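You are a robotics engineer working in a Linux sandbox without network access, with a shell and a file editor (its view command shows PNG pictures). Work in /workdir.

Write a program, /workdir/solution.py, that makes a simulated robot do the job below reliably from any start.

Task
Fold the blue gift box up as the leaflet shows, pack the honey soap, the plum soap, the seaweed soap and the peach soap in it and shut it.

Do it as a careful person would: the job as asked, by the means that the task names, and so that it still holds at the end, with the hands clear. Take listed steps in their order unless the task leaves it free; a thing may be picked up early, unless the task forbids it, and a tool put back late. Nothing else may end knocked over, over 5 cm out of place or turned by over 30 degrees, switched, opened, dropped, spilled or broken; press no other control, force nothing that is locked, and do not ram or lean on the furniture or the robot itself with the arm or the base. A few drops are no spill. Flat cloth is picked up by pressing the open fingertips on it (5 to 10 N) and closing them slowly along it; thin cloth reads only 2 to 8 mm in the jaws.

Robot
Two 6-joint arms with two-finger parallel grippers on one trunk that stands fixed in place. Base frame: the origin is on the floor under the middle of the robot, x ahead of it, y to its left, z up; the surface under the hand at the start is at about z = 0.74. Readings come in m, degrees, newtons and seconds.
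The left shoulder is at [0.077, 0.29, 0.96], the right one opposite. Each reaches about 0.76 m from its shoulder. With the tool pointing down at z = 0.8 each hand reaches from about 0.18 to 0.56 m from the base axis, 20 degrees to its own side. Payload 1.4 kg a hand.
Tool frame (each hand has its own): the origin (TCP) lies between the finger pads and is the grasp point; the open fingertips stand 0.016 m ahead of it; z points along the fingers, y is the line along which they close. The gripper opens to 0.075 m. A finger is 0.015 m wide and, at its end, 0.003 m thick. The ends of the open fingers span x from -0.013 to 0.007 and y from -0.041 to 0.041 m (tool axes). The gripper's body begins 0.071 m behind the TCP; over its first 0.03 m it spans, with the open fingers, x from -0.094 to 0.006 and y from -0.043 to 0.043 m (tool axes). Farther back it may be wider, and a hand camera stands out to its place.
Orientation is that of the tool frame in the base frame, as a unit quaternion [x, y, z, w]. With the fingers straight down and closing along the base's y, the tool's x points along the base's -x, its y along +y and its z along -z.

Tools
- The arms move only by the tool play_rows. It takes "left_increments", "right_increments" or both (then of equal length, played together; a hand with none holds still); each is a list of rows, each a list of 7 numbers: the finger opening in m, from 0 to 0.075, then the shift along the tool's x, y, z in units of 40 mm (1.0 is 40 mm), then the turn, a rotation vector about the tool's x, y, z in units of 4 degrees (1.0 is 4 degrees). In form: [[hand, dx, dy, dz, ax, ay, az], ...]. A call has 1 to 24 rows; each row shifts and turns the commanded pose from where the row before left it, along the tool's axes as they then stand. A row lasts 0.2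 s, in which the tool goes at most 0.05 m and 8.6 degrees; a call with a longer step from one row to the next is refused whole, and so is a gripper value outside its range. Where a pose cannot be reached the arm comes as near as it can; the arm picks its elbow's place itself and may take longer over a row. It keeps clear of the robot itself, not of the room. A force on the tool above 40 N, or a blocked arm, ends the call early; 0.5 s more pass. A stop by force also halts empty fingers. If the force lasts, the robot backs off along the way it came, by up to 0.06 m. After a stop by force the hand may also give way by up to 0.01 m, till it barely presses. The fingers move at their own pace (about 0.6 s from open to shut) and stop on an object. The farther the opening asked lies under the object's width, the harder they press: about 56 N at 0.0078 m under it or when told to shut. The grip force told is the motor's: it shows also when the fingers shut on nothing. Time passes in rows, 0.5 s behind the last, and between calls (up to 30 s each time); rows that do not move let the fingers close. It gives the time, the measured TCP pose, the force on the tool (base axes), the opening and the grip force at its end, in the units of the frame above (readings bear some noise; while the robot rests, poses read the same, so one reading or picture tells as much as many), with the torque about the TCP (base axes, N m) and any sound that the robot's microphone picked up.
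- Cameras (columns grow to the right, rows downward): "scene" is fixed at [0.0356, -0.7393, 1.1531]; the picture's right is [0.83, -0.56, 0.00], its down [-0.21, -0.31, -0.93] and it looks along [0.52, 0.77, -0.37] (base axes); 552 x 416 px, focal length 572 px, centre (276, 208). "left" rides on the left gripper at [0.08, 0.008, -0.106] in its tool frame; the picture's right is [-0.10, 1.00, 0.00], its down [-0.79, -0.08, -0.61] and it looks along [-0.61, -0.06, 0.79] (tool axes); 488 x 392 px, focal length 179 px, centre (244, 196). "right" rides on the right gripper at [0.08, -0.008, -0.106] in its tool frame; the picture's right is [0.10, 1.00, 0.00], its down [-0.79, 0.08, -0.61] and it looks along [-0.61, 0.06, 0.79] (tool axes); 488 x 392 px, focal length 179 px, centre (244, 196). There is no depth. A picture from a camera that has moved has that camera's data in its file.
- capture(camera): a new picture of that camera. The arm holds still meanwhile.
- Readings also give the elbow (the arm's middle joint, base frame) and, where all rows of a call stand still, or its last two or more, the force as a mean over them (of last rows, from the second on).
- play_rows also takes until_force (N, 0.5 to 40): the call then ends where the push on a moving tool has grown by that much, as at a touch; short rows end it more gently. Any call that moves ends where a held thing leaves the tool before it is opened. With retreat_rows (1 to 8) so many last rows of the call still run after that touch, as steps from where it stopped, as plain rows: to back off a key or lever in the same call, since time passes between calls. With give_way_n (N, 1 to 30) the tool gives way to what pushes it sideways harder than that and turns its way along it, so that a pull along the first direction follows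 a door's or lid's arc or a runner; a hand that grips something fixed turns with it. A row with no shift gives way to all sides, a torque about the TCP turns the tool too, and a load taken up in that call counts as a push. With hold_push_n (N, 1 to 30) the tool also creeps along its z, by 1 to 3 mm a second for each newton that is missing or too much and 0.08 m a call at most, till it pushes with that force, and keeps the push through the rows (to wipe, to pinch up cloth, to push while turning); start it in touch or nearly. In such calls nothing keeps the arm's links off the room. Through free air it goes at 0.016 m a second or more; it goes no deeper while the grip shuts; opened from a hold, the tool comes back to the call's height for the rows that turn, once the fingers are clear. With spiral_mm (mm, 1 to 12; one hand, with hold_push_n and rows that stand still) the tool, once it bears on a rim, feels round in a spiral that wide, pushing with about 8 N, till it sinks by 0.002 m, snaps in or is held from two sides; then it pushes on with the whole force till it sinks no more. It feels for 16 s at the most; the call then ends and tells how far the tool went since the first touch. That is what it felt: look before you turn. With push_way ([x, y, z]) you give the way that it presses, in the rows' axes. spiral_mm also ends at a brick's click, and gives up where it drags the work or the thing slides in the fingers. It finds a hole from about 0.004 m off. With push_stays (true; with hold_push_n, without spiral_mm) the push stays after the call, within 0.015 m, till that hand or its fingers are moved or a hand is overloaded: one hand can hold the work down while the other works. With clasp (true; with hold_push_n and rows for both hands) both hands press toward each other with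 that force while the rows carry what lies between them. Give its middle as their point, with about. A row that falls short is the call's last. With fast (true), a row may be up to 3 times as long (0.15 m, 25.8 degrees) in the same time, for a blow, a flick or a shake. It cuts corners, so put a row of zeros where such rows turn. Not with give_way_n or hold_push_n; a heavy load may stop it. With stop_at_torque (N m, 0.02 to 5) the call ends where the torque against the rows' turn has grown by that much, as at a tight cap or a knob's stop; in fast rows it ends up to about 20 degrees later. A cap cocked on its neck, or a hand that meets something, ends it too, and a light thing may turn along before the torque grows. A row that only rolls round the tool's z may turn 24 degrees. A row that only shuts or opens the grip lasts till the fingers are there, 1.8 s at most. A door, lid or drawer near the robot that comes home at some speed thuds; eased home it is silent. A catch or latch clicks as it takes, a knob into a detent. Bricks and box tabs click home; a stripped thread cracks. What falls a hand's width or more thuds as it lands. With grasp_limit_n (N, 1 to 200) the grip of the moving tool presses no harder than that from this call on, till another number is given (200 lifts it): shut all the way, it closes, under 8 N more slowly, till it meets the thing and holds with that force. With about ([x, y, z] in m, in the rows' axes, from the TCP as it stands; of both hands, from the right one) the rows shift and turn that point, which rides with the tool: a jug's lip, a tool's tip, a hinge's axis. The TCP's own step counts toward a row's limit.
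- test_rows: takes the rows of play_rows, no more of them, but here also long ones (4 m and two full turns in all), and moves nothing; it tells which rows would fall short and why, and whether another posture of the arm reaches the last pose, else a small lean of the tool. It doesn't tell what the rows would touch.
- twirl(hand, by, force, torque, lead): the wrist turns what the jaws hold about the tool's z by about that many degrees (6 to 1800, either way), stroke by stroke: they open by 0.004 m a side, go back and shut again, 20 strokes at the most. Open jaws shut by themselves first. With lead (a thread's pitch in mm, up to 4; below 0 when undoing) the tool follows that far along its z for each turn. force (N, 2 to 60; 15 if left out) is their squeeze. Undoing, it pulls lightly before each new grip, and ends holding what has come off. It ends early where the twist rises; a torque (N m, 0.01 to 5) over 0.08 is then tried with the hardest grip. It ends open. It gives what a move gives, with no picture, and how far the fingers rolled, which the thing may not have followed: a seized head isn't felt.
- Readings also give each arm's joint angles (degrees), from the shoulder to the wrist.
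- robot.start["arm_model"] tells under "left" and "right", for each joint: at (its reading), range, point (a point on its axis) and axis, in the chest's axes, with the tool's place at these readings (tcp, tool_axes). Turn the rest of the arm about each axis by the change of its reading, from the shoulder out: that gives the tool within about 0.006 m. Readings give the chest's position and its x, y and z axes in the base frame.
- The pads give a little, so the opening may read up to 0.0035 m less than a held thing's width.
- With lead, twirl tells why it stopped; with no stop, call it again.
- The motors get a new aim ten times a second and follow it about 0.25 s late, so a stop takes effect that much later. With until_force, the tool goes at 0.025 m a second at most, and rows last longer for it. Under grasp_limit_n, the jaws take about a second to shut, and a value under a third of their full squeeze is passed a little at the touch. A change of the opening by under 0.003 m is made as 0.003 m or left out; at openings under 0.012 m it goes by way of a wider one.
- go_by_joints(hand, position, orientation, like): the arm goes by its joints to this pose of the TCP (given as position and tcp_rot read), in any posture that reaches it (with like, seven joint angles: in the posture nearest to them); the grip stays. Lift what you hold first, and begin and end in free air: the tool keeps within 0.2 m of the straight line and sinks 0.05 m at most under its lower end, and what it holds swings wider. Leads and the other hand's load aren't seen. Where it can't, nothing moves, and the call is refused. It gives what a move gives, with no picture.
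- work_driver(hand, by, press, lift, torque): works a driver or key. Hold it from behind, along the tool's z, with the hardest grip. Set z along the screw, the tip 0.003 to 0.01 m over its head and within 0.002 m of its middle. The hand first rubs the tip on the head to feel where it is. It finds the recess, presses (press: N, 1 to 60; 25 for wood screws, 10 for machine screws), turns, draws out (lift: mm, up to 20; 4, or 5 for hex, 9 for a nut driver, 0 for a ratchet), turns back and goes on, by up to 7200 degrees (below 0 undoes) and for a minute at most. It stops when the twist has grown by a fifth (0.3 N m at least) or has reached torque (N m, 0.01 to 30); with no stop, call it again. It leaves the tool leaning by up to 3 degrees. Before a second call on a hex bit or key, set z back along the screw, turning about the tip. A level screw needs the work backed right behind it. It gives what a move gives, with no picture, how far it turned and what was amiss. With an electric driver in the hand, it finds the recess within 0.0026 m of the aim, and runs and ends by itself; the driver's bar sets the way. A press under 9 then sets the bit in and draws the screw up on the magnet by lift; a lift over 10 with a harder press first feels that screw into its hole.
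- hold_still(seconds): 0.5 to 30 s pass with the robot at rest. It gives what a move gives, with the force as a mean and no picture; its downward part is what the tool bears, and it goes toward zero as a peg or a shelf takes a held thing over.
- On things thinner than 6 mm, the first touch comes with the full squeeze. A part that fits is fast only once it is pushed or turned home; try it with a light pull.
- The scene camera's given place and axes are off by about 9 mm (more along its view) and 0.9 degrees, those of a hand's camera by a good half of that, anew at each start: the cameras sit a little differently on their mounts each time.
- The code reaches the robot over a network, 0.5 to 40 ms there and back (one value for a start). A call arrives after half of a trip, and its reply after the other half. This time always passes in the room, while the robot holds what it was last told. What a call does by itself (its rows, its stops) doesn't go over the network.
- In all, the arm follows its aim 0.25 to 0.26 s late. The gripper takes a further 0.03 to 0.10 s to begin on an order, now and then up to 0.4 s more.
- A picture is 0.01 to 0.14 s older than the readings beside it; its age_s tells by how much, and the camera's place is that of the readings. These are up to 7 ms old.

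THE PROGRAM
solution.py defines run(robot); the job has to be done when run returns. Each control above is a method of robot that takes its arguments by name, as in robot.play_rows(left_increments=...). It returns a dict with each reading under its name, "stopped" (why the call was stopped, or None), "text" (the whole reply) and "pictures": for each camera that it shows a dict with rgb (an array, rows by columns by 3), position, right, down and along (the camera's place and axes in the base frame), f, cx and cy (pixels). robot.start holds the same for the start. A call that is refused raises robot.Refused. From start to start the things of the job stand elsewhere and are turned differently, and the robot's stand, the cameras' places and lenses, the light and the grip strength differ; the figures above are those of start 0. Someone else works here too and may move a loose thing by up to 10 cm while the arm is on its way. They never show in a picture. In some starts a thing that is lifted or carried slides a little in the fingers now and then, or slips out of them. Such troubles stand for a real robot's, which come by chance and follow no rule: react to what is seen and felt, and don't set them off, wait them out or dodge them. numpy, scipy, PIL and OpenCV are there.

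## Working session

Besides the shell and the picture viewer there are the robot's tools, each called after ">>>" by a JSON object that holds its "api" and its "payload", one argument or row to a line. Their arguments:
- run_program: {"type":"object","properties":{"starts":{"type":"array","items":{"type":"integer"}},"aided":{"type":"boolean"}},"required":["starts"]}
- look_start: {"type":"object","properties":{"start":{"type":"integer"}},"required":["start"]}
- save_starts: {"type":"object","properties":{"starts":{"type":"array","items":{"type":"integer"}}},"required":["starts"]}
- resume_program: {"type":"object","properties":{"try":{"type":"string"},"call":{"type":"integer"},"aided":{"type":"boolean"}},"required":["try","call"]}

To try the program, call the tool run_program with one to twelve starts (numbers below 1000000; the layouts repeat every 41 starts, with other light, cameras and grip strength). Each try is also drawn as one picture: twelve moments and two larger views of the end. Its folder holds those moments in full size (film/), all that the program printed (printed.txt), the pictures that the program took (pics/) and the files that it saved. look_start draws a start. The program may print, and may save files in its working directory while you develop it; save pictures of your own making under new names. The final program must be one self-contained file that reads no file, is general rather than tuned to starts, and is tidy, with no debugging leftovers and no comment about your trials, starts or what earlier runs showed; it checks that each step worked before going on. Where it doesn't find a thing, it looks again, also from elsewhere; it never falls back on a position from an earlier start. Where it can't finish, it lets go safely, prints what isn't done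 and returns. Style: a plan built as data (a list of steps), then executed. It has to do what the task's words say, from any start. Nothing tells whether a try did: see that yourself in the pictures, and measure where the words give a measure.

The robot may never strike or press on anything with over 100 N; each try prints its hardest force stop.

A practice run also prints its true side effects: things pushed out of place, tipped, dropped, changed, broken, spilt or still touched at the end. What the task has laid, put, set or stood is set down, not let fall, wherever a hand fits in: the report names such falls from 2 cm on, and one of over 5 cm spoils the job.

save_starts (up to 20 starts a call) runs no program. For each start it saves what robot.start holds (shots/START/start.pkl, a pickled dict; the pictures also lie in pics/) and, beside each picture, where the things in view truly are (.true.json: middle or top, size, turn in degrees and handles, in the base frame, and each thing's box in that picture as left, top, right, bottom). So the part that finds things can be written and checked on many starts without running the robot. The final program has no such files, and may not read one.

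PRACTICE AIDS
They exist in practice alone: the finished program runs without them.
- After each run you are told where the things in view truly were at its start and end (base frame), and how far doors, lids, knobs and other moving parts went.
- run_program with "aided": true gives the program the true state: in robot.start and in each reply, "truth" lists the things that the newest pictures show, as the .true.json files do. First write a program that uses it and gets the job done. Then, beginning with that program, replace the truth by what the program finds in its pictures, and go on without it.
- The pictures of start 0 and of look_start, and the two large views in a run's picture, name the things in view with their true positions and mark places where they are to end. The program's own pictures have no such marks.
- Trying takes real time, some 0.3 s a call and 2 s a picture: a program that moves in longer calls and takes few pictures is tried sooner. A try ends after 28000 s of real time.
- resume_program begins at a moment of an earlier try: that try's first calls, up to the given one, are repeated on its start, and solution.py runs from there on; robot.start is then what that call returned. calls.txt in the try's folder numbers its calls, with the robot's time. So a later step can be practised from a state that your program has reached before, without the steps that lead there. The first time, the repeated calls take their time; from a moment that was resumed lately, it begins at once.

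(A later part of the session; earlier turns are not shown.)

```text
start 2428: the program ran to its end; ended at 872 s after 568 calls; force stops 1, the hardest at 40 N; side effects: none; picture: runs/108_start2428/film.png
truly, at the start (base frame, m): blue gift box middle [0.444, 0.04, 0.75], turned -90.0 degrees; honey soap middle [0.593, 0.247, 0.758], turned -168.0 degrees; blue gift box inside top [0.448, 0.04, 0.751], turned -90.0 degrees; plum soap middle [0.591, -0.195, 0.758], turned 50.0 degrees; seaweed soap middle [0.569, 0.38, 0.758], turned -136.0 degrees; peach soap middle [0.385, -0.225, 0.758], turned 141.0 degrees; blue gift box left inner wall middle [0.444, 0.23, 0.75], turned to -0.0 degrees (shut 90.0, open 0.0); blue gift box right inner wall middle [0.444, -0.15, 0.75], turned to -0.0 degrees (shut 90.0, open 0.0); blue gift box left front ear middle [0.36, 0.158, 0.75], turned to -0.0 degrees (shut 90.0, open 0.0); blue gift box left wall top middle [0.444, 0.198, 0.75], turned to -0.0 degrees (shut 90.0, open 0.0)
truly, at the end (base frame, m): blue gift box left wall top middle [0.386, 0.087, 0.81], turned to 95.2 degrees (shut 90.0, open 0.0); blue gift box right wall top middle [0.376, -0.1, 0.81], turned to 93.7 degrees (shut 90.0, open 0.0); blue gift box left outer wall middle [0.386, 0.089, 0.78], turned to 89.6 degrees (shut 90.0, open 0.0); blue gift box left lid wing middle [0.386, 0.081, 0.785], turned to 89.1 degrees (shut 90.0, open 0.0); blue gift box left inner wall middle [0.386, 0.084, 0.78], turned to 84.1 degrees (shut 90.0, open 0.0); blue gift box right outer wall middle [0.376, -0.102, 0.78], turned to 89.6 degrees (shut 90.0, open 0.0); blue gift box right lid wing middle [0.376, -0.094, 0.785], turned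 to 89.0 degrees (shut 90.0, open 0.0); blue gift box right inner wall middle [0.376, -0.097, 0.78], turned to 85.6 degrees (shut 90.0, open 0.0); blue gift box lid middle [0.381, -0.006, 0.808], turned to 91.4 degrees (shut 90.0, open 0.0); gift box work board middle [0.528, 0.04, 0.744], turned -90.0 degrees; blue gift box back wall middle [0.437, -0.009, 0.78], turned to 90.7 degrees (shut 90.0, open 0.0); blue gift box tuck flap middle [0.327, -0.003, 0.779], turned to 88.1 degrees (shut 90.0, open 0.0); blue gift box front wall middle [0.325, -0.003, 0.78], turned to 89.3 degrees (shut 90.0, open 0.0)
truly, parts that move: blue gift box left inner wall turns from 90 (shut) to 0 (open) degrees: -0 at the start, -0 to 135.3 on the way, 84.1 at the end; blue gift box right inner wall turns from 90 (shut) to 0 (open) degrees: -0 at the start, -0 to 129.7 on the way, 85.6 at the end; blue gift box left front ear turns from 90 (shut) to 0 (open) degrees: -0 at the start, -78.2 to 172 on the way, 89.5 at the end; blue gift box left wall top turns from 90 (shut) to 0 (open) degrees: -0 at the start, -0.3 to 96.5 on the way, 95.2 at the end; blue gift box left outer wall turns from 90 (shut) to 0 (open) degrees: 0 at the start, 0 to 90.5 on the way, 89.6 at the end; blue gift box right front ear turns from 90 (shut) to 0 (open) degrees: -0 at the start, -78.2 to 172 on the way, 89.5 at the end; blue gift box right wall top turns from 90 (shut) to 0 (open) degrees: -0 at the start, -0.2 to 96.8 on the way, 93.7 at the end; blue gift box right outer wall turns from 90 (shut) to 0 (open) degrees: 0 at the start, 0 to 90.5 on the way, 89.6 at the end

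start 2470: the program ran to its end; ended at 783 s after 515 calls; force stops 0; side effects: none; picture: runs/108_start2470/film.png
truly, at the start (base frame, m): blue gift box middle [0.395, 0.092, 0.75], turned -90.0 degrees; honey soap middle [0.572, 0.325, 0.758], turned -68.0 degrees; blue gift box inside top [0.399, 0.092, 0.751], turned -90.0 degrees; plum soap middle [0.344, -0.265, 0.758], turned 87.0 degrees; seaweed soap middle [0.331, 0.361, 0.758], turned -112.0 degrees; peach soap middle [0.285, -0.159, 0.758], turned -90.0 degrees; blue gift box right front ear middle [0.311, -0.026, 0.75], turned to -0.0 degrees (shut 90.0, open 0.0); blue gift box left front ear middle [0.311, 0.21, 0.75], turned to -0.0 degrees (shut 90.0, open 0.0); blue gift box left wall top middle [0.395, 0.25, 0.75], turned to -0.0 degrees (shut 90.0, open 0.0); blue gift box left outer wall middle [0.395, 0.218, 0.75], turned to 0.0 degrees (shut 90.0, open 0.0); blue gift box left inner wall middle [0.395, 0.282, 0.75], turned to -0.0 degrees (shut 90.0, open 0.0); blue gift box right outer wall middle [0.395, -0.034, 0.75], turned to 0.0 degrees (shut 90.0, open 0.0); blue gift box right wall top middle [0.395, -0.067, 0.75], turned to -0.0 degrees (shut 90.0, open 0.0); blue gift box right inner wall middle [0.395, -0.098, 0.75], turned to -0.0 degrees (shut 90.0, open 0.0); blue gift box front wall middle [0.31, 0.092, 0.75], turned to 0.0 degrees (shut 90.0, open 0.0); blue gift box left back ear middle [0.48, 0.21, 0.75], turned to 0.0 degrees (shut 90.0, open 0.0)
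truly, at the end (base frame, m): blue gift box left wall top middle [0.391, 0.093, 0.81], turned to 94.2 degrees (shut 90.0, open 0.0); blue gift box right wall top middle [0.386, -0.095, 0.81], turned to 87.7 degrees (shut 90.0, open 0.0); blue gift box left outer wall middle [0.391, 0.095, 0.78], turned to 89.6 degrees (shut 90.0, open 0.0); blue gift box right outer wall middle [0.386, -0.097, 0.78], turned to 89.6 degrees (shut 90.0, open 0.0); blue gift box left lid wing middle [0.39, 0.087, 0.785], turned to 89.0 degrees (shut 90.0, open 0.0); blue gift box right lid wing middle [0.386, -0.089, 0.785], turned to 89.0 degrees (shut 90.0, open 0.0); blue gift box left inner wall middle [0.391, 0.09, 0.78], turned to 85.1 degrees (shut 90.0, open 0.0); blue gift box right inner wall middle [0.386, -0.092, 0.781], turned to 91.6 degrees (shut 90.0, open 0.0); gift box work board middle [0.48, 0.092, 0.744], turned -90.0 degrees; blue gift box lid middle [0.389, -0.001, 0.808], turned to 91.5 degrees (shut 90.0, open 0.0); blue gift box back wall middle [0.444, -0.003, 0.78], turned to 90.7 degrees (shut 90.0, open 0.0); blue gift box tuck flap middle [0.334, 0.0, 0.779], turned to 88.0 degrees (shut 90.0, open 0.0); blue gift box front wall middle [0.332, 0.0, 0.78], turned to 89.3 degrees (shut 90.0, open 0.0); gift box leaflet middle [0.83, 0.055, 0.873], turned -92.0 degrees
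truly, parts that move: blue gift box right front ear turns from 90 (shut) to 0 (open) degrees: -0 at the start, -77.6 to 172 on the way, 89.5 at the end; blue gift box left front ear turns from 90 (shut) to 0 (open) degrees: -0 at the start, -77.6 to 172 on the way, 89.5 at the end; blue gift box left wall top turns from 90 (shut) to 0 (open) degrees: -0 at the start, -0.3 to 95.4 on the way, 94.2 at the end; blue gift box left outer wall turns from 90 (shut) to 0 (open) degrees: 0 at the start, 0 to 90.5 on the way, 89.6 at the end; blue gift box left inner wall turns from 90 (shut) to 0 (open) degrees: -0 at the start, -0 to 132.5 on the way, 85.1 at the end; blue gift box right outer wall turns from 90 (shut) to 0 (open) degrees: 0 at the start, 0 to 90.4 on the way, 89.6 at the end; blue gift box right wall top turns from 90 (shut) to 0 (open) degrees: -0 at the start, -0.1 to 88.9 on the way, 87.7 at the end; blue gift box right inner wall turns from 90 (shut) to 0 (open) degrees: -0 at the start, -0 to 123.7 on the way, 91.6 at the end

start 2554: the program ran to its end; ended at 886 s after 573 calls; force stops 0; side effects: none; picture: runs/108_start2554/film.png
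truly, at the start (base frame, m): blue gift box middle [0.344, 0.14, 0.75], turned -90.0 degrees; honey soap middle [0.436, 0.338, 0.758], turned -27.0 degrees; blue gift box inside top [0.348, 0.14, 0.751], turned -90.0 degrees; plum soap middle [0.226, -0.179, 0.758], turned -140.0 degrees; seaweed soap middle [0.447, 0.517, 0.758], turned 63.0 degrees; peach soap middle [0.358, -0.182, 0.758], turned 113.0 degrees; blue gift box right front ear middle [0.26, 0.022, 0.75], turned to -0.0 degrees (shut 90.0, open 0.0); blue gift box left inner wall middle [0.344, 0.33, 0.75], turned to -0.0 degrees (shut 90.0, open 0.0); blue gift box left wall top middle [0.344, 0.298, 0.75], turned to -0.0 degrees (shut 90.0, open 0.0); blue gift box left outer wall middle [0.344, 0.266, 0.75], turned to 0.0 degrees (shut 90.0, open 0.0); blue gift box right outer wall middle [0.344, 0.014, 0.75], turned to 0.0 degrees (shut 90.0, open 0.0); blue gift box right wall top middle [0.344, -0.018, 0.75], turned to -0.0 degrees (shut 90.0, open 0.0); blue gift box right inner wall middle [0.344, -0.05, 0.75], turned to -0.0 degrees (shut 90.0, open 0.0); blue gift box left front ear middle [0.26, 0.258, 0.75], turned to -0.0 degrees (shut 90.0, open 0.0); blue gift box left back ear middle [0.428, 0.258, 0.75], turned to 0.0 degrees (shut 90.0, open 0.0); blue gift box front wall middle [0.258, 0.14, 0.75], turned to 0.0 degrees (shut 90.0, open 0.0)
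truly, at the end (base frame, m): blue gift box right wall top middle [0.38, -0.099, 0.81], turned to 86.4 degrees (shut 90.0, open 0.0); blue gift box left wall top middle [0.377, 0.089, 0.81], turned to 85.1 degrees (shut 90.0, open 0.0); gift box work board middle [0.428, 0.14, 0.744], turned -90.0 degrees; blue gift box right outer wall middle [0.38, -0.101, 0.78], turned to 89.6 degrees (shut 90.0, open 0.0); blue gift box left outer wall middle [0.377, 0.091, 0.78], turned to 89.6 degrees (shut 90.0, open 0.0); blue gift box right lid wing middle [0.379, -0.093, 0.785], turned to 89.0 degrees (shut 90.0, open 0.0); blue gift box right inner wall middle [0.38, -0.096, 0.781], turned to 92.9 degrees (shut 90.0, open 0.0); blue gift box left lid wing middle [0.377, 0.083, 0.785], turned to 89.0 degrees (shut 90.0, open 0.0); blue gift box left inner wall middle [0.377, 0.086, 0.781], turned to 94.2 degrees (shut 90.0, open 0.0); blue gift box lid middle [0.379, -0.005, 0.808], turned to 91.5 degrees (shut 90.0, open 0.0); blue gift box tuck flap middle [0.324, -0.006, 0.779], turned to 88.0 degrees (shut 90.0, open 0.0); blue gift box front wall middle [0.322, -0.006, 0.78], turned to 89.4 degrees (shut 90.0, open 0.0); gift box leaflet middle [0.781, 0.024, 0.873], turned -90.0 degrees
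truly, parts that move: blue gift box right front ear turns from 90 (shut) to 0 (open) degrees: -0 at the start, -78 to 172 on the way, 89.5 at the end; blue gift box left inner wall turns from 90 (shut) to 0 (open) degrees: -0 at the start, -0 to 140.3 on the way, 94.2 at the end; blue gift box left wall top turns from 90 (shut) to 0 (open) degrees: -0 at the start, -0.2 to 87.3 on the way, 85.1 at the end; blue gift box left outer wall turns from 90 (shut) to 0 (open) degrees: 0 at the start, 0 to 90.4 on the way, 89.6 at the end; blue gift box right outer wall turns from 90 (shut) to 0 (open) degrees: 0 at the start, 0 to 90.5 on the way, 89.6 at the end; blue gift box right wall top turns from 90 (shut) to 0 (open) degrees: -0 at the start, -0.3 to 87.8 on the way, 86.4 at the end; blue gift box right inner wall turns from 90 (shut) to 0 (open) degrees: -0 at the start, -0 to 128.7 on the way, 92.9 at the end; blue gift box left front ear turns from 90 (shut) to 0 (open) degrees: -0 at the start, -78 to 172 on the way, 89.5 at the end

start 2848: the program ran to its end; ended at 753 s after 482 calls; force stops 0; side effects: none; picture: runs/108_start2848/film.png
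truly, at the start (base frame, m): blue gift box middle [0.444, 0.04, 0.75], turned -90.0 degrees; honey soap middle [0.366, 0.344, 0.758], turned 147.0 degrees; blue gift box inside top [0.448, 0.04, 0.751], turned -90.0 degrees; plum soap middle [0.62, -0.285, 0.758], turned -64.0 degrees; seaweed soap middle [0.523, 0.3, 0.758], turned -129.0 degrees; peach soap middle [0.419, -0.265, 0.758], turned 68.0 degrees; blue gift box left inner wall middle [0.444, 0.23, 0.75], turned to -0.0 degrees (shut 90.0, open 0.0); blue gift box left front ear middle [0.36, 0.158, 0.75], turned to -0.0 degrees (shut 90.0, open 0.0); blue gift box left wall top middle [0.444, 0.198, 0.75], turned to -0.0 degrees (shut 90.0, open 0.0); blue gift box right inner wall middle [0.444, -0.15, 0.75], turned to -0.0 degrees (shut 90.0, open 0.0); blue gift box left outer wall middle [0.444, 0.166, 0.75], turned to 0.0 degrees (shut 90.0, open 0.0); blue gift box right wall top middle [0.444, -0.118, 0.75], turned to -0.0 degrees (shut 90.0, open 0.0); blue gift box right front ear middle [0.36, -0.078, 0.75], turned to -0.0 degrees (shut 90.0, open 0.0)
truly, at the end (base frame, m): blue gift box right wall top middle [0.39, -0.092, 0.81], turned to 87.7 degrees (shut 90.0, open 0.0); blue gift box left wall top middle [0.378, 0.095, 0.81], turned to 86.0 degrees (shut 90.0, open 0.0); blue gift box right outer wall middle [0.391, -0.094, 0.78], turned to 89.6 degrees (shut 90.0, open 0.0); blue gift box right lid wing middle [0.39, -0.086, 0.785], turned to 89.0 degrees (shut 90.0, open 0.0); blue gift box right inner wall middle [0.39, -0.089, 0.781], turned to 91.6 degrees (shut 90.0, open 0.0); blue gift box left outer wall middle [0.378, 0.098, 0.78], turned to 89.6 degrees (shut 90.0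, open 0.0); blue gift box left lid wing middle [0.378, 0.09, 0.785], turned to 89.0 degrees (shut 90.0, open 0.0); blue gift box left inner wall middle [0.378, 0.093, 0.781], turned to 93.3 degrees (shut 90.0, open 0.0); blue gift box lid middle [0.385, 0.002, 0.808], turned to 91.5 degrees (shut 90.0, open 0.0); gift box work board middle [0.528, 0.04, 0.744], turned -90.0 degrees; blue gift box tuck flap middle [0.33, -0.002, 0.779], turned to 88.0 degrees (shut 90.0, open 0.0); blue gift box front wall middle [0.328, -0.002, 0.78], turned to 89.3 degrees (shut 90.0, open 0.0)
truly, parts that move: blue gift box left inner wall turns from 90 (shut) to 0 (open) degrees: -0 at the start, -0 to 132.1 on the way, 93.3 at the end; blue gift box left front ear turns from 90 (shut) to 0 (open) degrees: -0 at the start, -77.6 to 172 on the way, 89.5 at the end; blue gift box left wall top turns from 90 (shut) to 0 (open) degrees: -0 at the start, -0.2 to 87.3 on the way, 86 at the end; blue gift box right inner wall turns from 90 (shut) to 0 (open) degrees: -0 at the start, -0 to 129.6 on the way, 91.6 at the end; blue gift box left outer wall turns from 90 (shut) to 0 (open) degrees: 0 at the start, 0 to 90.5 on the way, 89.6 at the end; blue gift box right wall top turns from 90 (shut) to 0 (open) degrees: -0 at the start, -0.3 to 88.8 on the way, 87.7 at the end; blue gift box right front ear turns from 90 (shut) to 0 (open) degrees: -0 at the start, -77.6 to 172 on the way, 89.5 at the end; blue gift box right outer wall turns from 90 (shut) to 0 (open) degrees: 0 at the start, 0 to 90.5 on the way, 89.6 at the end

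start 2890: the program ran to its end; ended at 801 s after 537 calls; force stops 0; side effects: none; picture: runs/108_start2890/film.png
truly, at the start (base frame, m): blue gift box middle [0.344, -0.01, 0.75], turned -90.0 degrees; honey soap middle [0.517, 0.261, 0.758], turned -45.0 degrees; blue gift box inside top [0.348, -0.01, 0.751], turned -90.0 degrees; plum soap middle [0.345, -0.397, 0.758], turned 32.0 degrees; seaweed soap middle [0.438, 0.378, 0.758], turned 14.0 degrees; peach soap middle [0.464, -0.374, 0.758], turned 101.0 degrees; blue gift box left outer wall middle [0.344, 0.116, 0.75], turned to 0.0 degrees (shut 90.0, open 0.0); blue gift box left wall top middle [0.344, 0.148, 0.75], turned to -0.0 degrees (shut 90.0, open 0.0); blue gift box left front ear middle [0.26, 0.108, 0.75], turned to -0.0 degrees (shut 90.0, open 0.0); blue gift box left inner wall middle [0.344, 0.18, 0.75], turned to -0.0 degrees (shut 90.0, open 0.0); blue gift box right front ear middle [0.26, -0.128, 0.75], turned to -0.0 degrees (shut 90.0, open 0.0); blue gift box left back ear middle [0.428, 0.108, 0.75], turned to 0.0 degrees (shut 90.0, open 0.0); blue gift box right outer wall middle [0.344, -0.136, 0.75], turned to 0.0 degrees (shut 90.0, open 0.0); blue gift box right wall top middle [0.344, -0.168, 0.75], turned to -0.0 degrees (shut 90.0, open 0.0); blue gift box right inner wall middle [0.344, -0.2, 0.75], turned to -0.0 degrees (shut 90.0, open 0.0); blue gift box front wall middle [0.258, -0.01, 0.75], turned to 0.0 degrees (shut 90.0, open 0.0)
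truly, at the end (base frame, m): blue gift box left wall top middle [0.386, 0.089, 0.81], turned to 87.8 degrees (shut 90.0, open 0.0); blue gift box right wall top middle [0.38, -0.099, 0.81], turned to 88.7 degrees (shut 90.0, open 0.0); blue gift box left outer wall middle [0.386, 0.091, 0.78], turned to 89.6 degrees (shut 90.0, open 0.0); blue gift box right outer wall middle [0.38, -0.101, 0.78], turned to 89.6 degrees (shut 90.0, open 0.0); blue gift box left lid wing middle [0.386, 0.083, 0.785], turned to 89.4 degrees (shut 90.0, open 0.0); blue gift box left inner wall middle [0.386, 0.086, 0.781], turned to 91.5 degrees (shut 90.0, open 0.0); blue gift box right lid wing middle [0.38, -0.093, 0.785], turned to 89.0 degrees (shut 90.0, open 0.0); blue gift box right inner wall middle [0.38, -0.096, 0.781], turned to 90.6 degrees (shut 90.0, open 0.0); blue gift box lid middle [0.383, -0.005, 0.808], turned to 91.5 degrees (shut 90.0, open 0.0); blue gift box back wall middle [0.439, -0.007, 0.78], turned to 90.7 degrees (shut 90.0, open 0.0); blue gift box tuck flap middle [0.329, -0.003, 0.779], turned to 88.0 degrees (shut 90.0, open 0.0); blue gift box front wall middle [0.327, -0.003, 0.78], turned to 89.3 degrees (shut 90.0, open 0.0); gift box work board middle [0.428, -0.01, 0.744], turned -90.0 degrees; gift box leaflet middle [0.785, 0.005, 0.873], turned -87.0 degrees
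truly, parts that move: blue gift box left outer wall turns from 90 (shut) to 0 (open) degrees: 0 at the start, 0 to 90.4 on the way, 89.6 at the end; blue gift box left wall top turns from 90 (shut) to 0 (open) degrees: -0 at the start, -0.1 to 89 on the way, 87.8 at the end; blue gift box left front ear turns from 90 (shut) to 0 (open) degrees: -0 at the start, -77.7 to 172 on the way, 89.5 at the end; blue gift box left inner wall turns from 90 (shut) to 0 (open) degrees: -0 at the start, -0 to 132.9 on the way, 91.5 at the end; blue gift box right front ear turns from 90 (shut) to 0 (open) degrees: -0 at the start, -77.7 to 172 on the way, 89.5 at the end; blue gift box left back ear turns from 90 (shut) to 0 (open) degrees: 0 at the start, -1.8 to 172 on the way, 89.5 at the end; blue gift box right outer wall turns from 90 (shut) to 0 (open) degrees: 0 at the start, 0 to 90.5 on the way, 89.6 at the end; blue gift box right wall top turns from 90 (shut) to 0 (open) degrees: -0 at the start, -0.3 to 89.9 on the way, 88.7 at the end

start 2974: the program ran to its end; ended at 855 s after 580 calls; force stops 1, the hardest at 40 N; side effects: none; picture: runs/108_start2974/film.png
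truly, at the start (base frame, m): blue gift box middle [0.372, -0.006, 0.75], turned -131.0 degrees; honey soap middle [0.261, 0.189, 0.758], turned -130.0 degrees; blue gift box inside top [0.375, -0.009, 0.751], turned -131.0 degrees; plum soap middle [0.298, -0.335, 0.758], turned 73.0 degrees; seaweed soap middle [0.466, 0.386, 0.758], turned 32.0 degrees; peach soap middle [0.415, -0.368, 0.758], turned -169.0 degrees; blue gift box right back ear middle [0.357, -0.151, 0.75], turned to 0.0 degrees (shut 90.0, open 0.0); blue gift box right lid wing middle [0.428, -0.203, 0.75], turned to 0.0 degrees (shut 90.0, open 0.0); blue gift box right wall top middle [0.267, -0.125, 0.75], turned to -0.0 degrees (shut 90.0, open 0.0); blue gift box right inner wall middle [0.246, -0.149, 0.75], turned to -0.0 degrees (shut 90.0, open 0.0); blue gift box right outer wall middle [0.288, -0.101, 0.75], turned to 0.0 degrees (shut 90.0, open 0.0); blue gift box front wall middle [0.307, 0.05, 0.75], turned to 0.0 degrees (shut 90.0, open 0.0); blue gift box right front ear middle [0.23, -0.039, 0.75], turned to -0.0 degrees (shut 90.0, open 0.0); blue gift box back wall middle [0.436, -0.063, 0.75], turned to -0.0 degrees (shut 90.0, open 0.0); blue gift box lid middle [0.5, -0.119, 0.75], turned to 0.0 degrees (shut 90.0, open 0.0); blue gift box left front ear middle [0.386, 0.138, 0.75], turned to -0.0 degrees (shut 90.0, open 0.0)
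truly, at the end (base frame, m): blue gift box middle [0.447, 0.006, 0.75], turned -104.0 degrees; honey soap middle [0.453, 0.063, 0.76], turned 165.0 degrees; blue gift box inside top [0.451, 0.005, 0.751], turned -104.0 degrees; plum soap middle [0.416, -0.048, 0.76], turned 163.0 degrees; seaweed soap middle [0.461, 0.374, 0.758], turned 33.0 degrees; peach soap middle [0.415, -0.368, 0.758], turned -169.0 degrees; blue gift box right lid wing middle [0.485, -0.116, 0.866], turned to -16.0 degrees (shut 90.0, open 0.0); blue gift box left lid wing middle [0.531, 0.099, 0.866], turned to -1.4 degrees (shut 90.0, open 0.0); blue gift box left wall top middle [0.469, 0.097, 0.81], turned to 90.0 degrees (shut 90.0, open 0.0); blue gift box right wall top middle [0.425, -0.085, 0.81], turned to 90.3 degrees (shut 90.0, open 0.0); blue gift box left front ear middle [0.438, 0.104, 0.779], turned to 89.5 degrees (shut 90.0, open 0.0); blue gift box right back ear middle [0.456, -0.093, 0.779], turned to 89.5 degrees (shut 90.0, open 0.0); blue gift box left outer wall middle [0.469, 0.099, 0.78], turned to 89.5 degrees (shut 90.0, open 0.0); blue gift box right outer wall middle [0.424, -0.088, 0.78], turned to 89.5 degrees (shut 90.0, open 0.0); blue gift box left inner wall middle [0.468, 0.094, 0.781], turned to 89.4 degrees (shut 90.0, open 0.0); blue gift box right inner wall middle [0.425, -0.083, 0.78], turned to 89.0 degrees (shut 90.0, open 0.0)
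truly, parts that move: blue gift box right back ear turns from 90 (shut) to 0 (open) degrees: 0 at the start, -3 to 172 on the way, 89.5 at the end; blue gift box right lid wing turns from 90 (shut) to 0 (open) degrees: 0 at the start, -76.6 to 87.5 on the way, -16 at the end; blue gift box right wall top turns from 90 (shut) to 0 (open) degrees: -0 at the start, -0.1 to 91.5 on the way, 90.3 at the end; blue gift box right inner wall turns from 90 (shut) to 0 (open) degrees: -0 at the start, -0 to 129.2 on the way, 89 at the end; blue gift box right outer wall turns from 90 (shut) to 0 (open) degrees: 0 at the start, 0 to 90.5 on the way, 89.5 at the end; blue gift box front wall turns from 90 (shut) to 0 (open) degrees: 0 at the start, 0 to 165.5 on the way, 89.5 at the end; blue gift box right front ear turns from 90 (shut) to 0 (open) degrees: -0 at the start, -78 to 172 on the way, 89.5 at the end; blue gift box back wall turns from 90 (shut) to 0 (open) degrees: -0 at the start, -0 to 139.3 on the way, 89 at the end

start 3100: the program ran to its end; ended at 846 s after 548 calls; force stops 0; side effects: none; picture: runs/108_start3100/film.png
truly, at the start (base frame, m): blue gift box middle [0.444, 0.04, 0.75], turned -90.0 degrees; honey soap middle [0.339, 0.242, 0.758], turned -137.0 degrees; blue gift box inside top [0.448, 0.04, 0.751], turned -90.0 degrees; plum soap middle [0.568, -0.158, 0.758], turned -172.0 degrees; seaweed soap middle [0.373, 0.357, 0.758], turned 150.0 degrees; peach soap middle [0.441, -0.277, 0.758], turned 59.0 degrees; blue gift box left front ear middle [0.36, 0.158, 0.75], turned to -0.0 degrees (shut 90.0, open 0.0); blue gift box right front ear middle [0.36, -0.078, 0.75], turned to -0.0 degrees (shut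 90.0, open 0.0); blue gift box left wall top middle [0.444, 0.198, 0.75], turned to -0.0 degrees (shut 90.0, open 0.0); blue gift box left outer wall middle [0.444, 0.166, 0.75], turned to 0.0 degrees (shut 90.0, open 0.0); blue gift box left inner wall middle [0.444, 0.23, 0.75], turned to -0.0 degrees (shut 90.0, open 0.0); blue gift box right wall top middle [0.444, -0.118, 0.75], turned to -0.0 degrees (shut 90.0, open 0.0); blue gift box right outer wall middle [0.444, -0.086, 0.75], turned to 0.0 degrees (shut 90.0, open 0.0); blue gift box right inner wall middle [0.444, -0.15, 0.75], turned to -0.0 degrees (shut 90.0, open 0.0); blue gift box front wall middle [0.358, 0.04, 0.75], turned to 0.0 degrees (shut 90.0, open 0.0); blue gift box left back ear middle [0.528, 0.158, 0.75], turned to 0.0 degrees (shut 90.0, open 0.0)
truly, at the end (base frame, m): blue gift box right wall top middle [0.389, -0.097, 0.81], turned to 89.4 degrees (shut 90.0, open 0.0); blue gift box left wall top middle [0.394, 0.09, 0.81], turned to 87.1 degrees (shut 90.0, open 0.0); blue gift box right outer wall middle [0.389, -0.1, 0.78], turned to 89.6 degrees (shut 90.0, open 0.0); blue gift box left outer wall middle [0.394, 0.092, 0.78], turned to 89.6 degrees (shut 90.0, open 0.0); blue gift box right lid wing middle [0.389, -0.091, 0.785], turned to 89.0 degrees (shut 90.0, open 0.0); blue gift box left lid wing middle [0.393, 0.084, 0.785], turned to 89.0 degrees (shut 90.0, open 0.0); blue gift box right inner wall middle [0.389, -0.094, 0.781], turned to 89.9 degrees (shut 90.0, open 0.0); blue gift box left inner wall middle [0.394, 0.087, 0.781], turned to 92.2 degrees (shut 90.0, open 0.0); blue gift box lid middle [0.392, -0.004, 0.808], turned to 91.5 degrees (shut 90.0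, open 0.0); gift box work board middle [0.528, 0.04, 0.744], turned -90.0 degrees; blue gift box tuck flap middle [0.337, -0.002, 0.779], turned to 88.0 degrees (shut 90.0, open 0.0); blue gift box front wall middle [0.335, -0.002, 0.78], turned to 89.3 degrees (shut 90.0, open 0.0); gift box leaflet middle [0.867, 0.126, 0.873], turned -89.0 degrees
truly, parts that move: blue gift box left front ear turns from 90 (shut) to 0 (open) degrees: -0 at the start, -77.6 to 172 on the way, 89.5 at the end; blue gift box right front ear turns from 90 (shut) to 0 (open) degrees: -0 at the start, -77.6 to 172 on the way, 89.5 at the end; blue gift box left wall top turns from 90 (shut) to 0 (open) degrees: -0 at the start, -0.3 to 87.2 on the way, 87.1 at the end; blue gift box left outer wall turns from 90 (shut) to 0 (open) degrees: 0 at the start, 0 to 90.5 on the way, 89.6 at the end; blue gift box left inner wall turns from 90 (shut) to 0 (open) degrees: -0 at the start, -0 to 137.6 on the way, 92.2 at the end; blue gift box right wall top turns from 90 (shut) to 0 (open) degrees: -0 at the start, -0.4 to 90.5 on the way, 89.4 at the end; blue gift box right outer wall turns from 90 (shut) to 0 (open) degrees: 0 at the start, 0 to 90.5 on the way, 89.6 at the end; blue gift box right inner wall turns from 90 (shut) to 0 (open) degrees: -0 at the start, -0 to 128.2 on the way, 89.9 at the end

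start 3184: the program ran to its end; ended at 847 s after 555 calls; force stops 2, the hardest at 41 N; side effects: none; picture: runs/108_start3184/film.png
truly, at the start (base frame, m): blue gift box middle [0.316, 0.03, 0.75], turned -104.0 degrees; honey soap middle [0.376, 0.336, 0.758], turned 139.0 degrees; blue gift box inside top [0.32, 0.029, 0.751], turned -104.0 degrees; plum soap middle [0.442, -0.32, 0.758], turned 119.0 degrees; seaweed soap middle [0.453, 0.296, 0.758], turned 78.0 degrees; peach soap middle [0.344, -0.306, 0.758], turned -77.0 degrees; blue gift box left inner wall middle [0.362, 0.214, 0.75], turned to -0.0 degrees (shut 90.0, open 0.0); blue gift box left wall top middle [0.354, 0.184, 0.75], turned to -0.0 degrees (shut 90.0, open 0.0); blue gift box left outer wall middle [0.346, 0.152, 0.75], turned to 0.0 degrees (shut 90.0, open 0.0); blue gift box right back ear middle [0.369, -0.105, 0.75], turned to 0.0 degrees (shut 90.0, open 0.0); blue gift box right inner wall middle [0.27, -0.154, 0.75], turned to -0.0 degrees (shut 90.0, open 0.0); blue gift box right wall top middle [0.278, -0.124, 0.75], turned to -0.0 degrees (shut 90.0, open 0.0); blue gift box left front ear middle [0.263, 0.165, 0.75], turned to -0.0 degrees (shut 90.0, open 0.0); blue gift box right outer wall middle [0.286, -0.092, 0.75], turned to 0.0 degrees (shut 90.0, open 0.0); blue gift box right lid wing middle [0.457, -0.118, 0.75], turned to 0.0 degrees (shut 90.0, open 0.0); blue gift box left back ear middle [0.426, 0.124, 0.75], turned to 0.0 degrees (shut 90.0, open 0.0)
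truly, at the end (base frame, m): blue gift box left wall top middle [0.395, 0.093, 0.81], turned to 87.6 degrees (shut 90.0, open 0.0); blue gift box right wall top middle [0.385, -0.094, 0.81], turned to 87.8 degrees (shut 90.0, open 0.0); blue gift box left outer wall middle [0.395, 0.096, 0.78], turned to 89.6 degrees (shut 90.0, open 0.0); blue gift box left lid wing middle [0.394, 0.088, 0.785], turned to 89.0 degrees (shut 90.0, open 0.0); blue gift box left inner wall middle [0.395, 0.091, 0.781], turned to 91.7 degrees (shut 90.0, open 0.0); blue gift box right outer wall middle [0.385, -0.096, 0.78], turned to 89.6 degrees (shut 90.0, open 0.0); blue gift box right lid wing middle [0.386, -0.088, 0.785], turned to 89.2 degrees (shut 90.0, open 0.0); blue gift box right inner wall middle [0.386, -0.091, 0.781], turned to 91.5 degrees (shut 90.0, open 0.0); blue gift box lid middle [0.391, 0.0, 0.808], turned to 91.5 degrees (shut 90.0, open 0.0); gift box work board middle [0.378, 0.04, 0.744], turned -90.0 degrees; blue gift box tuck flap middle [0.336, 0.002, 0.779], turned to 88.0 degrees (shut 90.0, open 0.0); blue gift box front wall middle [0.334, 0.003, 0.78], turned to 89.3 degrees (shut 90.0, open 0.0); gift box leaflet middle [0.727, 0.011, 0.873], turned -87.0 degrees
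truly, parts that move: blue gift box left inner wall turns from 90 (shut) to 0 (open) degrees: -0 at the start, -0 to 131.1 on the way, 91.7 at the end; blue gift box left wall top turns from 90 (shut) to 0 (open) degrees: -0 at the start, -0.3 to 87.7 on the way, 87.6 at the end; blue gift box left outer wall turns from 90 (shut) to 0 (open) degrees: 0 at the start, 0 to 90.5 on the way, 89.6 at the end; blue gift box right back ear turns from 90 (shut) to 0 (open) degrees: 0 at the start, -2.4 to 172 on the way, 89.5 at the end; blue gift box right inner wall turns from 90 (shut) to 0 (open) degrees: -0 at the start, -0 to 128.6 on the way, 91.5 at the end; blue gift box right wall top turns from 90 (shut) to 0 (open) degrees: -0 at the start, -0.4 to 89 on the way, 87.8 at the end; blue gift box left front ear turns from 90 (shut) to 0 (open) degrees: -0 at the start, -77.4 to 172 on the way, 89.5 at the end; blue gift box right outer wall turns from 90 (shut) to 0 (open) degrees: 0 at the start, 0 to 90.5 on the way, 89.6 at the end

start 3268: the program ran to its end; ended at 841 s after 550 calls; force stops 0; side effects: none; picture: runs/108_start3268/film.png
truly, at the start (base frame, m): blue gift box middle [0.444, 0.04, 0.75], turned -90.0 degrees; honey soap middle [0.339, 0.282, 0.758], turned 111.0 degrees; blue gift box inside top [0.448, 0.04, 0.751], turned -90.0 degrees; plum soap middle [0.623, -0.188, 0.758], turned 151.0 degrees; seaweed soap middle [0.357, 0.396, 0.758], turned -113.0 degrees; peach soap middle [0.358, -0.228, 0.758], turned -102.0 degrees; blue gift box left front ear middle [0.36, 0.158, 0.75], turned to -0.0 degrees (shut 90.0, open 0.0); blue gift box left outer wall middle [0.444, 0.166, 0.75], turned to 0.0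 degrees (shut 90.0, open 0.0); blue gift box left wall top middle [0.444, 0.198, 0.75], turned to -0.0 degrees (shut 90.0, open 0.0); blue gift box left inner wall middle [0.444, 0.23, 0.75], turned to -0.0 degrees (shut 90.0, open 0.0); blue gift box front wall middle [0.358, 0.04, 0.75], turned to 0.0 degrees (shut 90.0, open 0.0); blue gift box left back ear middle [0.528, 0.158, 0.75], turned to 0.0 degrees (shut 90.0, open 0.0); blue gift box back wall middle [0.53, 0.04, 0.75], turned to -0.0 degrees (shut 90.0, open 0.0); gift box work board middle [0.528, 0.04, 0.744], turned -90.0 degrees; blue gift box right front ear middle [0.36, -0.078, 0.75], turned to -0.0 degrees (shut 90.0, open 0.0); blue gift box left lid wing middle [0.616, 0.15, 0.75], turned to 0.0 degrees (shut 90.0, open 0.0)
truly, at the end (base frame, m): blue gift box left wall top middle [0.381, 0.097, 0.81], turned to 86.0 degrees (shut 90.0, open 0.0); blue gift box right wall top middle [0.379, -0.09, 0.81], turned to 87.2 degrees (shut 90.0, open 0.0); blue gift box left outer wall middle [0.381, 0.1, 0.78], turned to 89.6 degrees (shut 90.0, open 0.0); blue gift box left lid wing middle [0.381, 0.091, 0.785], turned to 89.0 degrees (shut 90.0, open 0.0); blue gift box left inner wall middle [0.381, 0.094, 0.781], turned to 93.3 degrees (shut 90.0, open 0.0); blue gift box right outer wall middle [0.379, -0.093, 0.78], turned to 89.6 degrees (shut 90.0, open 0.0); blue gift box right lid wing middle [0.379, -0.084, 0.785], turned to 89.0 degrees (shut 90.0, open 0.0); blue gift box right inner wall middle [0.379, -0.087, 0.781], turned to 92.1 degrees (shut 90.0, open 0.0); blue gift box lid middle [0.38, 0.003, 0.808], turned to 91.5 degrees (shut 90.0, open 0.0); blue gift box back wall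 middle [0.436, 0.003, 0.78], turned to 90.7 degrees (shut 90.0, open 0.0); gift box work board middle [0.528, 0.04, 0.744], turned -90.0 degrees; blue gift box tuck flap middle [0.326, 0.004, 0.779], turned to 88.0 degrees (shut 90.0, open 0.0); blue gift box front wall middle [0.324, 0.004, 0.78], turned to 89.4 degrees (shut 90.0, open 0.0)
truly, parts that move: blue gift box left front ear turns from 90 (shut) to 0 (open) degrees: -0 at the start, -77.6 to 172 on the way, 89.5 at the end; blue gift box left outer wall turns from 90 (shut) to 0 (open) degrees: 0 at the start, 0 to 90.5 on the way, 89.6 at the end; blue gift box left wall top turns from 90 (shut) to 0 (open) degrees: -0 at the start, -0.4 to 87.3 on the way, 86 at the end; blue gift box left inner wall turns from 90 (shut) to 0 (open) degrees: -0 at the start, -0 to 134.1 on the way, 93.3 at the end; blue gift box front wall turns from 90 (shut) to 0 (open) degrees: 0 at the start, 0 to 165.3 on the way, 89.4 at the end; blue gift box left back ear turns from 90 (shut) to 0 (open) degrees: 0 at the start, -1.9 to 172 on the way, 89.5 at the end; blue gift box back wall turns from 90 (shut) to 0 (open) degrees: -0 at the start, -0 to 138.5 on the way, 90.7 at the end; blue gift box right front ear turns from 90 (shut) to 0 (open) degrees: -0 at the start, -77.6 to 172 on the way, 89.5 at the end
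```

```bash
cd /workdir; dev/S 108; tail -30 runs/108_start2974/printed.txt
```

```text
== 108_start2092 3x2: 4:ri19 5:li29 6:rw45 7:B22,L-0,rw44 8x2:F42 9:B62,L-7,F41,rw43 11:F91,lfe-37,rfe-38,B61 13:F92,L-9,rfe94 14:B42,L-9,rbe-4 14:B42,rbe-3 14:B41,L-8,rbe98 17:F89,L-8,lfe92 18:B39,L-7,lbe94 19:B92,L-9,lbe95 21:L-11,rw-14 22:ro92,rt18,ri108 24:cc 27:lo88,lt19,li110 30:cc 33:[-3,66,11],-1.0,0 34:[,0,-64,11],-2.0,0 35:[-4,27,11],0.0,0 36:[-1,-19,11],-1.0,0 38x2:L-6,T-4 39:L-10,lw86 41x2:L-9,T4 42:L-9,rw83 43:L-4,T83 46:L38,T107 47:L90,T91
    9:leant 
    14:FAILED Trouble('the right back ear stands at -4 degrees') [('fold_ear', 1330)] 
    14:END #197 lfe=-38 rfe=91 li=28 ri=22 F=90 lbe=-1 B=42 [[0.4, -0.004, 0.75], -88.0, 0] 24:STOP 27:li110/120 29:lt20/7 29:li111/133 30:STOP 
    47:DONE all t803 #507
== 108_start2218 3x4: 4x3:ri23 5:li22 6x4:rw41 7:B23,L-1,rw40 8x2:F43 9:B62,L-4,F43,rw40 11:F90,lfe-32,rfe-37,B61 13:F90,L-5,rfe91 14:B40,L-4,rbe97 17:F90,L-3,lfe95 18:B41,L-3,lbe87 19:B93,L-6,lbe89 21:L-7,rw-13 22:ro94,rt16,ri108 24:cc 27:lo94,lt15,li106 30:cc 33:[0,62,11],0.0,0 34:[-1,-67,11],-1.0,0 35:[-3,24,11],0.0,0 36:[,0,-19,11],-2.0,0 38x2:L-3,T-3 39:L-5,lw96 41x2:L2,T-5 42:L-4,rw87 43:L-3,T88 46:L36,T109 47:L90,T120
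    29:li107/131 47:T120/88 
    47:DONE all t855 #550
== 108_start2386 3x2: 4:ri27 5:li25 6:rw41 7:B20,L3,rw40 8x2:F42 9:B61,L-4,F43,rw41 11:F90,lfe-37,rfe-37,B60 13:F89,L-4,rfe92 14:B39,L-3,rbe96 17:F89,L-2,lfe94 18:B37,L-2,lbe87 19:B93,L-5,lbe89 21:L-6,rw-12 22:ro90,rt18,ri108 24:cc 27:lo91,lt17,li108 30:cc 33:[-3,60,11],0.0,0 34:[-2,-49,11],-1.0,0 35:[-4,19,11],1.0,0 36:[-2,-13,20],-1.0,34 38x2:L-4,T-4 39:L-5,lw78 41x2:L-1,T-2 42:L-7,rw91 43:L-2,T85 46:L40,T111 47:L89,T93
    19:rw45/56 19:TILT1 20:rw44/56 29:lt18/8 29:li109/133 34:leant 36:leant 39:lw78/88 
    47:DONE all t819 #524
== 108_start2428 3x4: 4:ri24 5:li25 6x2:rw42 7:B20,L2,rw42 8x2:F43 9:B61,L-4,F42,rw42 10x4: 11:F91,lfe-36,rfe-36,B60 13:F89,L-5,rfe92 14:B37,L-5,rbe97 17:F89,L-4,lfe91 18:B35,L-3,lbe88 19:B92,L-6,lbe89 21:L-8,rw-10 22:ro90,rt17,ri108 24:cc 27:lo90,lt17,li109 30:cc 33:[-1,64,11],-4.0,0 34:[-1,-52,11],-5.0,0 35:[-1,19,11],-2.0,0 36:[,1,-13,20],-2.0,36 38x2:L-13,T4 39:L-12,lw82 41x2:L-13,T9 42:L-15,rw93 43:L-5,T86 46:L38,T109 47:L89,T122
    29:li109/132 30:STOP 33:leant 34:T-1/50 35:T-1/52 36:T-1/56 47:T122/88 
    47:DONE all t872 #568
== 108_start2470 3x3: 4:ri28 5:li24 6:rw45 7:B20,L2,rw45 8x2:F42 9:B59,L-3,F43,rw39 10x2: 11:F91,lfe-37,rfe-36,B57 13:F96,L-3,rfe97 14:B41,L-3,rbe98 17:F88,L-2,lfe93 18:B38,L-1,lbe88 19:B91,L-4,lbe90 21:L-7,rw-12 22:ro92,rt15,ri106 24:cc 27:lo90,lt18,li108 30:cc 33:[-2,66,11],0.0,0 34:[,0,-64,11],0.0,0 35:[-3,20,11],3.0,0 36:[,0,-21,11],0.0,0 38x2:L-3,T-4 39:L-4,lw78 41x2:L-3,T-2 42:L-7,rw90 43:L-4,T84 46:L37,T108 47:L90,T89
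    29:li108/132 33:leant 39:lw78/89 41:lw78/89 
    47:DONE all t783 #515
== 108_start2554 3x3: 4:ri22 5:li25 6:rw42 7:B19,L3,rw41 8x2:F41 9:B60,L-2,F43,rw42 10x4: 11:F90,lfe-37,rfe-38,B60 13:F90,L-3,rfe93 14:B43,L-4,rbe96 17:F89,L-3,lfe92 18:B40,L-2,lbe88 19:B93,L-6,lbe89 21:L-7,rw-10 22:ro91,rt14,ri108 24:cc 27:lo91,lt15,li108 30:cc 33:[-3,56,11],-2.0,0 34:[-3,-59,11],-20.0,0 35:[-1,25,11],4.0,0 36:[-2,-20,11],-1.0,0 38x2:L-4,T-3 39:L-4,lw81 41x2:L0,T-4 42:L-4,rw94 43:L1,T81 46:L35,T110 47:L88,T122
    29:li109/132 33:leant 33:367 stopped in row 5 (left hand): the arm was blocked (forearm on something outside); 
    33:FAILED Trouble('a move ended early: stopped in row 5 (left hand): the arm was blocked (forearm on something outside); the commanded pose is now the measured one') [('pack', 1469), ('stow', 1490)] 
    33:END #370 li=94 lt=85 lo=90 lfe=90 lbe=90 F=89 B=91 L=-7 rw=-11 lw=-1 [[0.394, -0.004, 0.751], -99.0, 1] 
    33:While letting go, the left hand cannot reach [0.521 0.34  0.925]. 34:leant 35:leant 36:leant 47:T122/88 
    47:DONE all t886 #573
== 108_start2848 3x2: 4:ri28 5:li24 6:rw42 7:B20,L3,rw40 8x2:F42 9:B61,L-3,F42,rw41 11:F91,lfe-37,rfe-36,B61 13:F89,L-4,rfe92 14:B40,L-3,rbe96 17:F88,L-2,lfe92 18:B38,L-2,lbe87 19:B92,L-6,lbe95 21:L-7,rw-11 22:ro90,rt16,ri108 24:cc 27:lo91,lt14,li105 30:cc 33:[-1,63,11],3.0,0 34:[,3,-61,11],-1.0,0 35:[-2,26,11],1.0,0 36:[,2,-18,11],0.0,0 38x2:L-4,T-2 39:L-6,lw79 41x2:L-3,T-0 42:L-9,rw91 43:L-3,T85 46:L38,T112 47:L88,T114
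    27:li105/117 29:li106/132 39:lw79/89 47:T114/88 
    47:DONE all t753 #482
== 108_start2890 3x3: 4:ri24 5:li27 6x2:rw40 7:B19,L2,rw39 8x2:F41 9:B61,L-4,F42,rw39 11:F89,lfe-37,rfe-37,B61 13:F90,L-5,rfe92 14:B42,L-5,rbe98 17:F88,L-4,lfe92 18:B38,L-3,lbe93 19:B92,L-6,lbe89 21:L-7,rw-8 22:ro92,rt16,ri109 24:cc 27:lo89,lt19,li109 30:cc 33:[1,64,11],1.0,0 34:[-2,-63,11],-1.0,0 35:[2,21,11],1.0,0 36:[-2,-23,11],0.0,0 38x2:L-4,T-2 39:L-9,lw91 41x2:L-4,T-1 42:L-8,rw87 43:L-3,T85 46:L37,T108 47:L89,T102
    20:rw46/56 29:lt19/8 29:li109/133 47:T102/88 
    47:DONE all t801 #537
== 108_start2974 3x4: 4x2:ri25 5:li22 6x2:rw42 7:B19,L3,rw42 8x2:F42 9:B61,L-4,F42,rw41 10x4: 11:F90,lfe-34,rfe-38,B60 13:F90,L-5,rfe93 14:B41,L-5,rbe87 17:F91,L-4,lfe94 18:B40,L-3,lbe89 19:B92,L-6,lbe89 21:L-9,rw-16 22:ro93,rt15,ri108 24:cc 27:lo91,lt17,li108 30:cc 33:[-3,56,11],-3.0,0 34:[-2,-65,11],0.0,0
    9:leant 20:rw46/56 29:li109/135 30:STOP 33:leant 33:358 stopped in row 5 (left hand): the arm was blocked (forearm on something outside); 
    33:FAILED Trouble('a move ended early: stopped in row 5 (left hand): the arm was blocked (forearm on something outside); the commanded pose is now the measured one') [('pack', 1469), ('stow', 1490)] 
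    33:END #361 rt=90 ri=89 F=90 B=91 L=-6 lfe=90 lo=90 lt=90 li=89 lw=-1 [[0.399, 0.012, 0.751], -96.0, 1] 35:leant 35:446 stopped in row 5 (left hand): the arm was blocked (forearm on something outside); 
    35:FAILED Trouble('a move ended early: stopped in row 5 (left hand): the arm was blocked (forearm on something outside); the commanded pose is now the measured one') [('pack', 1469), ('stow', 1490)] 
    35:END #449 rbe=90 rt=90 ri=89 F=89 B=89 L=-2 lo=90 lt=90 li=89 [[0.406, 0.013, 0.75], -98.0, 0] 35:488 stopped in row 5 (left hand): the arm was blocked (forearm on something outside); 
    35:END #491 rt=90 ri=89 F=89 B=89 L=-2 lfe=90 lo=90 lt=90 li=89 lbe=90 [[0.42, 0.01, 0.75], -100.0, 0] 35:526 stopped in row 5 (left hand): the arm was blocked (forearm on something outside); 
    35:END #529 rt=90 F=89 B=89 L=-2 lfe=90 lo=90 lt=90 li=89 lbe=90 lw=-1 [[0.432, 0.007, 0.75], -101.0, 0] 35:564 stopped in row 5 (left hand): the arm was blocked (forearm on something outside); 
    35:END #567 rt=90 ri=89 F=90 B=89 L=-2 lfe=90 lo=90 lt=90 li=89 lbe=90 [[0.447, 0.006, 0.75], -104.0, 0] 
    35:GAVE UP pack the seaweed soap
== 108_start3100 3x2: 4x2:ri20 5:li25 6x3:rw50 7:B22,L-1,rw49 8x2:F42 9:B60,L-6,F42,rw41 10x2: 11:F90,lfe-37,rfe-37,B58 13:F90,L-6,rfe92 14:B41,L-7,rbe86 17:F88,L-5,lfe90 18:B35,L-4,lbe89 19:B93,L-9,lbe94 21:L-12,rw-15 22:ro92,rt15,ri107 24:cc 27:lo90,lt17,li110 30:cc 33:[-2,62,11],0.0,0 34:[-2,-65,11],-1.0,0 35:[0,25,11],1.0,0 36:[-3,-18,11],-2.0,0 38x2:L-7,T-2 39:L-8,lw93 41x2:L-3,T-5 42:L-8,rw85 43:L-5,T86 46:L37,T108 47:L88,T94
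    9:rw41/51 10:rw41/51 27:li110/120 29:li110/133 42:T-5/5 
    47:DONE all t846 #548
== 108_start3184 3x3: 4:ri24 5:li23 6:rw40 7:B20,L1,rw39 8x2:F42 9:B61,L-6,F42,rw38 10x3: 11:F90,lfe-38,rfe-37,B55 13:F92,L-6,rfe94 14:B42,L-6,rbe98 17:F90,L-4,lfe91 18:B35,L-3,lbe89 19:B92,L-7,lbe93 21:L-11,rw-12 22:ro91,rt17,ri109 24:cc 27:lo91,lt17,li108 30:cc 33:[-3,66,11],-1.0,0 34:[,0,-61,11],-1.0,0 35:[-2,22,11],0.0,0 36:[,0,-19,11],-1.0,0 38x2:L-6,T-0 39:L-7,lw89 41x2:L-7,T2 42:L-9,rw85 43:L-2,T83 46:L39,T108 47:L90,T87
    4:STOP 9:leant 19:TILT1 27:li108/120 29:li109/131 30:STOP 33:leant 33:349 stopped in row 5 (left hand): the arm was blocked (forearm on something outside); 
    33:FAILED Trouble('a move ended early: stopped in row 5 (left hand): the arm was blocked (forearm on something outside); the commanded pose is now the measured one') [('pack', 1469), ('stow', 1490)] 
    33:END #352 li=92 lt=88 lo=90 lfe=90 rw=-12 lbe=90 lw=-1 L=-7 B=91 F=91 [[0.4, -0.001, 0.75], -95.0, 0] 
    47:DONE all t847 #555
== 108_start3268 3x2: 4:ri24 5:li27 6:rw43 7:B20,L2,rw43 8x2:F42 9:B61,L-3,F42,rw43 10x2: 11:F90,lfe-36,rfe-38,B60 13:F91,L-5,rfe94 14:B42,L-4,rbe95 17:F89,L-2,lfe93 18:B38,L-2,lbe89 19:B92,L-5,lbe89 21:L-7,rw-9 22:ro91,rt16,ri108 24:cc 27:lo92,lt19,li111 30:cc 33:[2,54,11],5.0,0 34:[,2,-61,11],-1.0,0 35:[-2,11,11],1.0,0 36:[-1,-32,20],-1.0,90 38x2:L-3,T-2 39:L-6,lw81 41x2:L-3,T-2 42:L-7,rw87 43:L-3,T84 46x2:L42,T115 47:L89,T88
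    29:lt20/8 29:li112/134 33:leant 
    47:DONE all t841 #550
```

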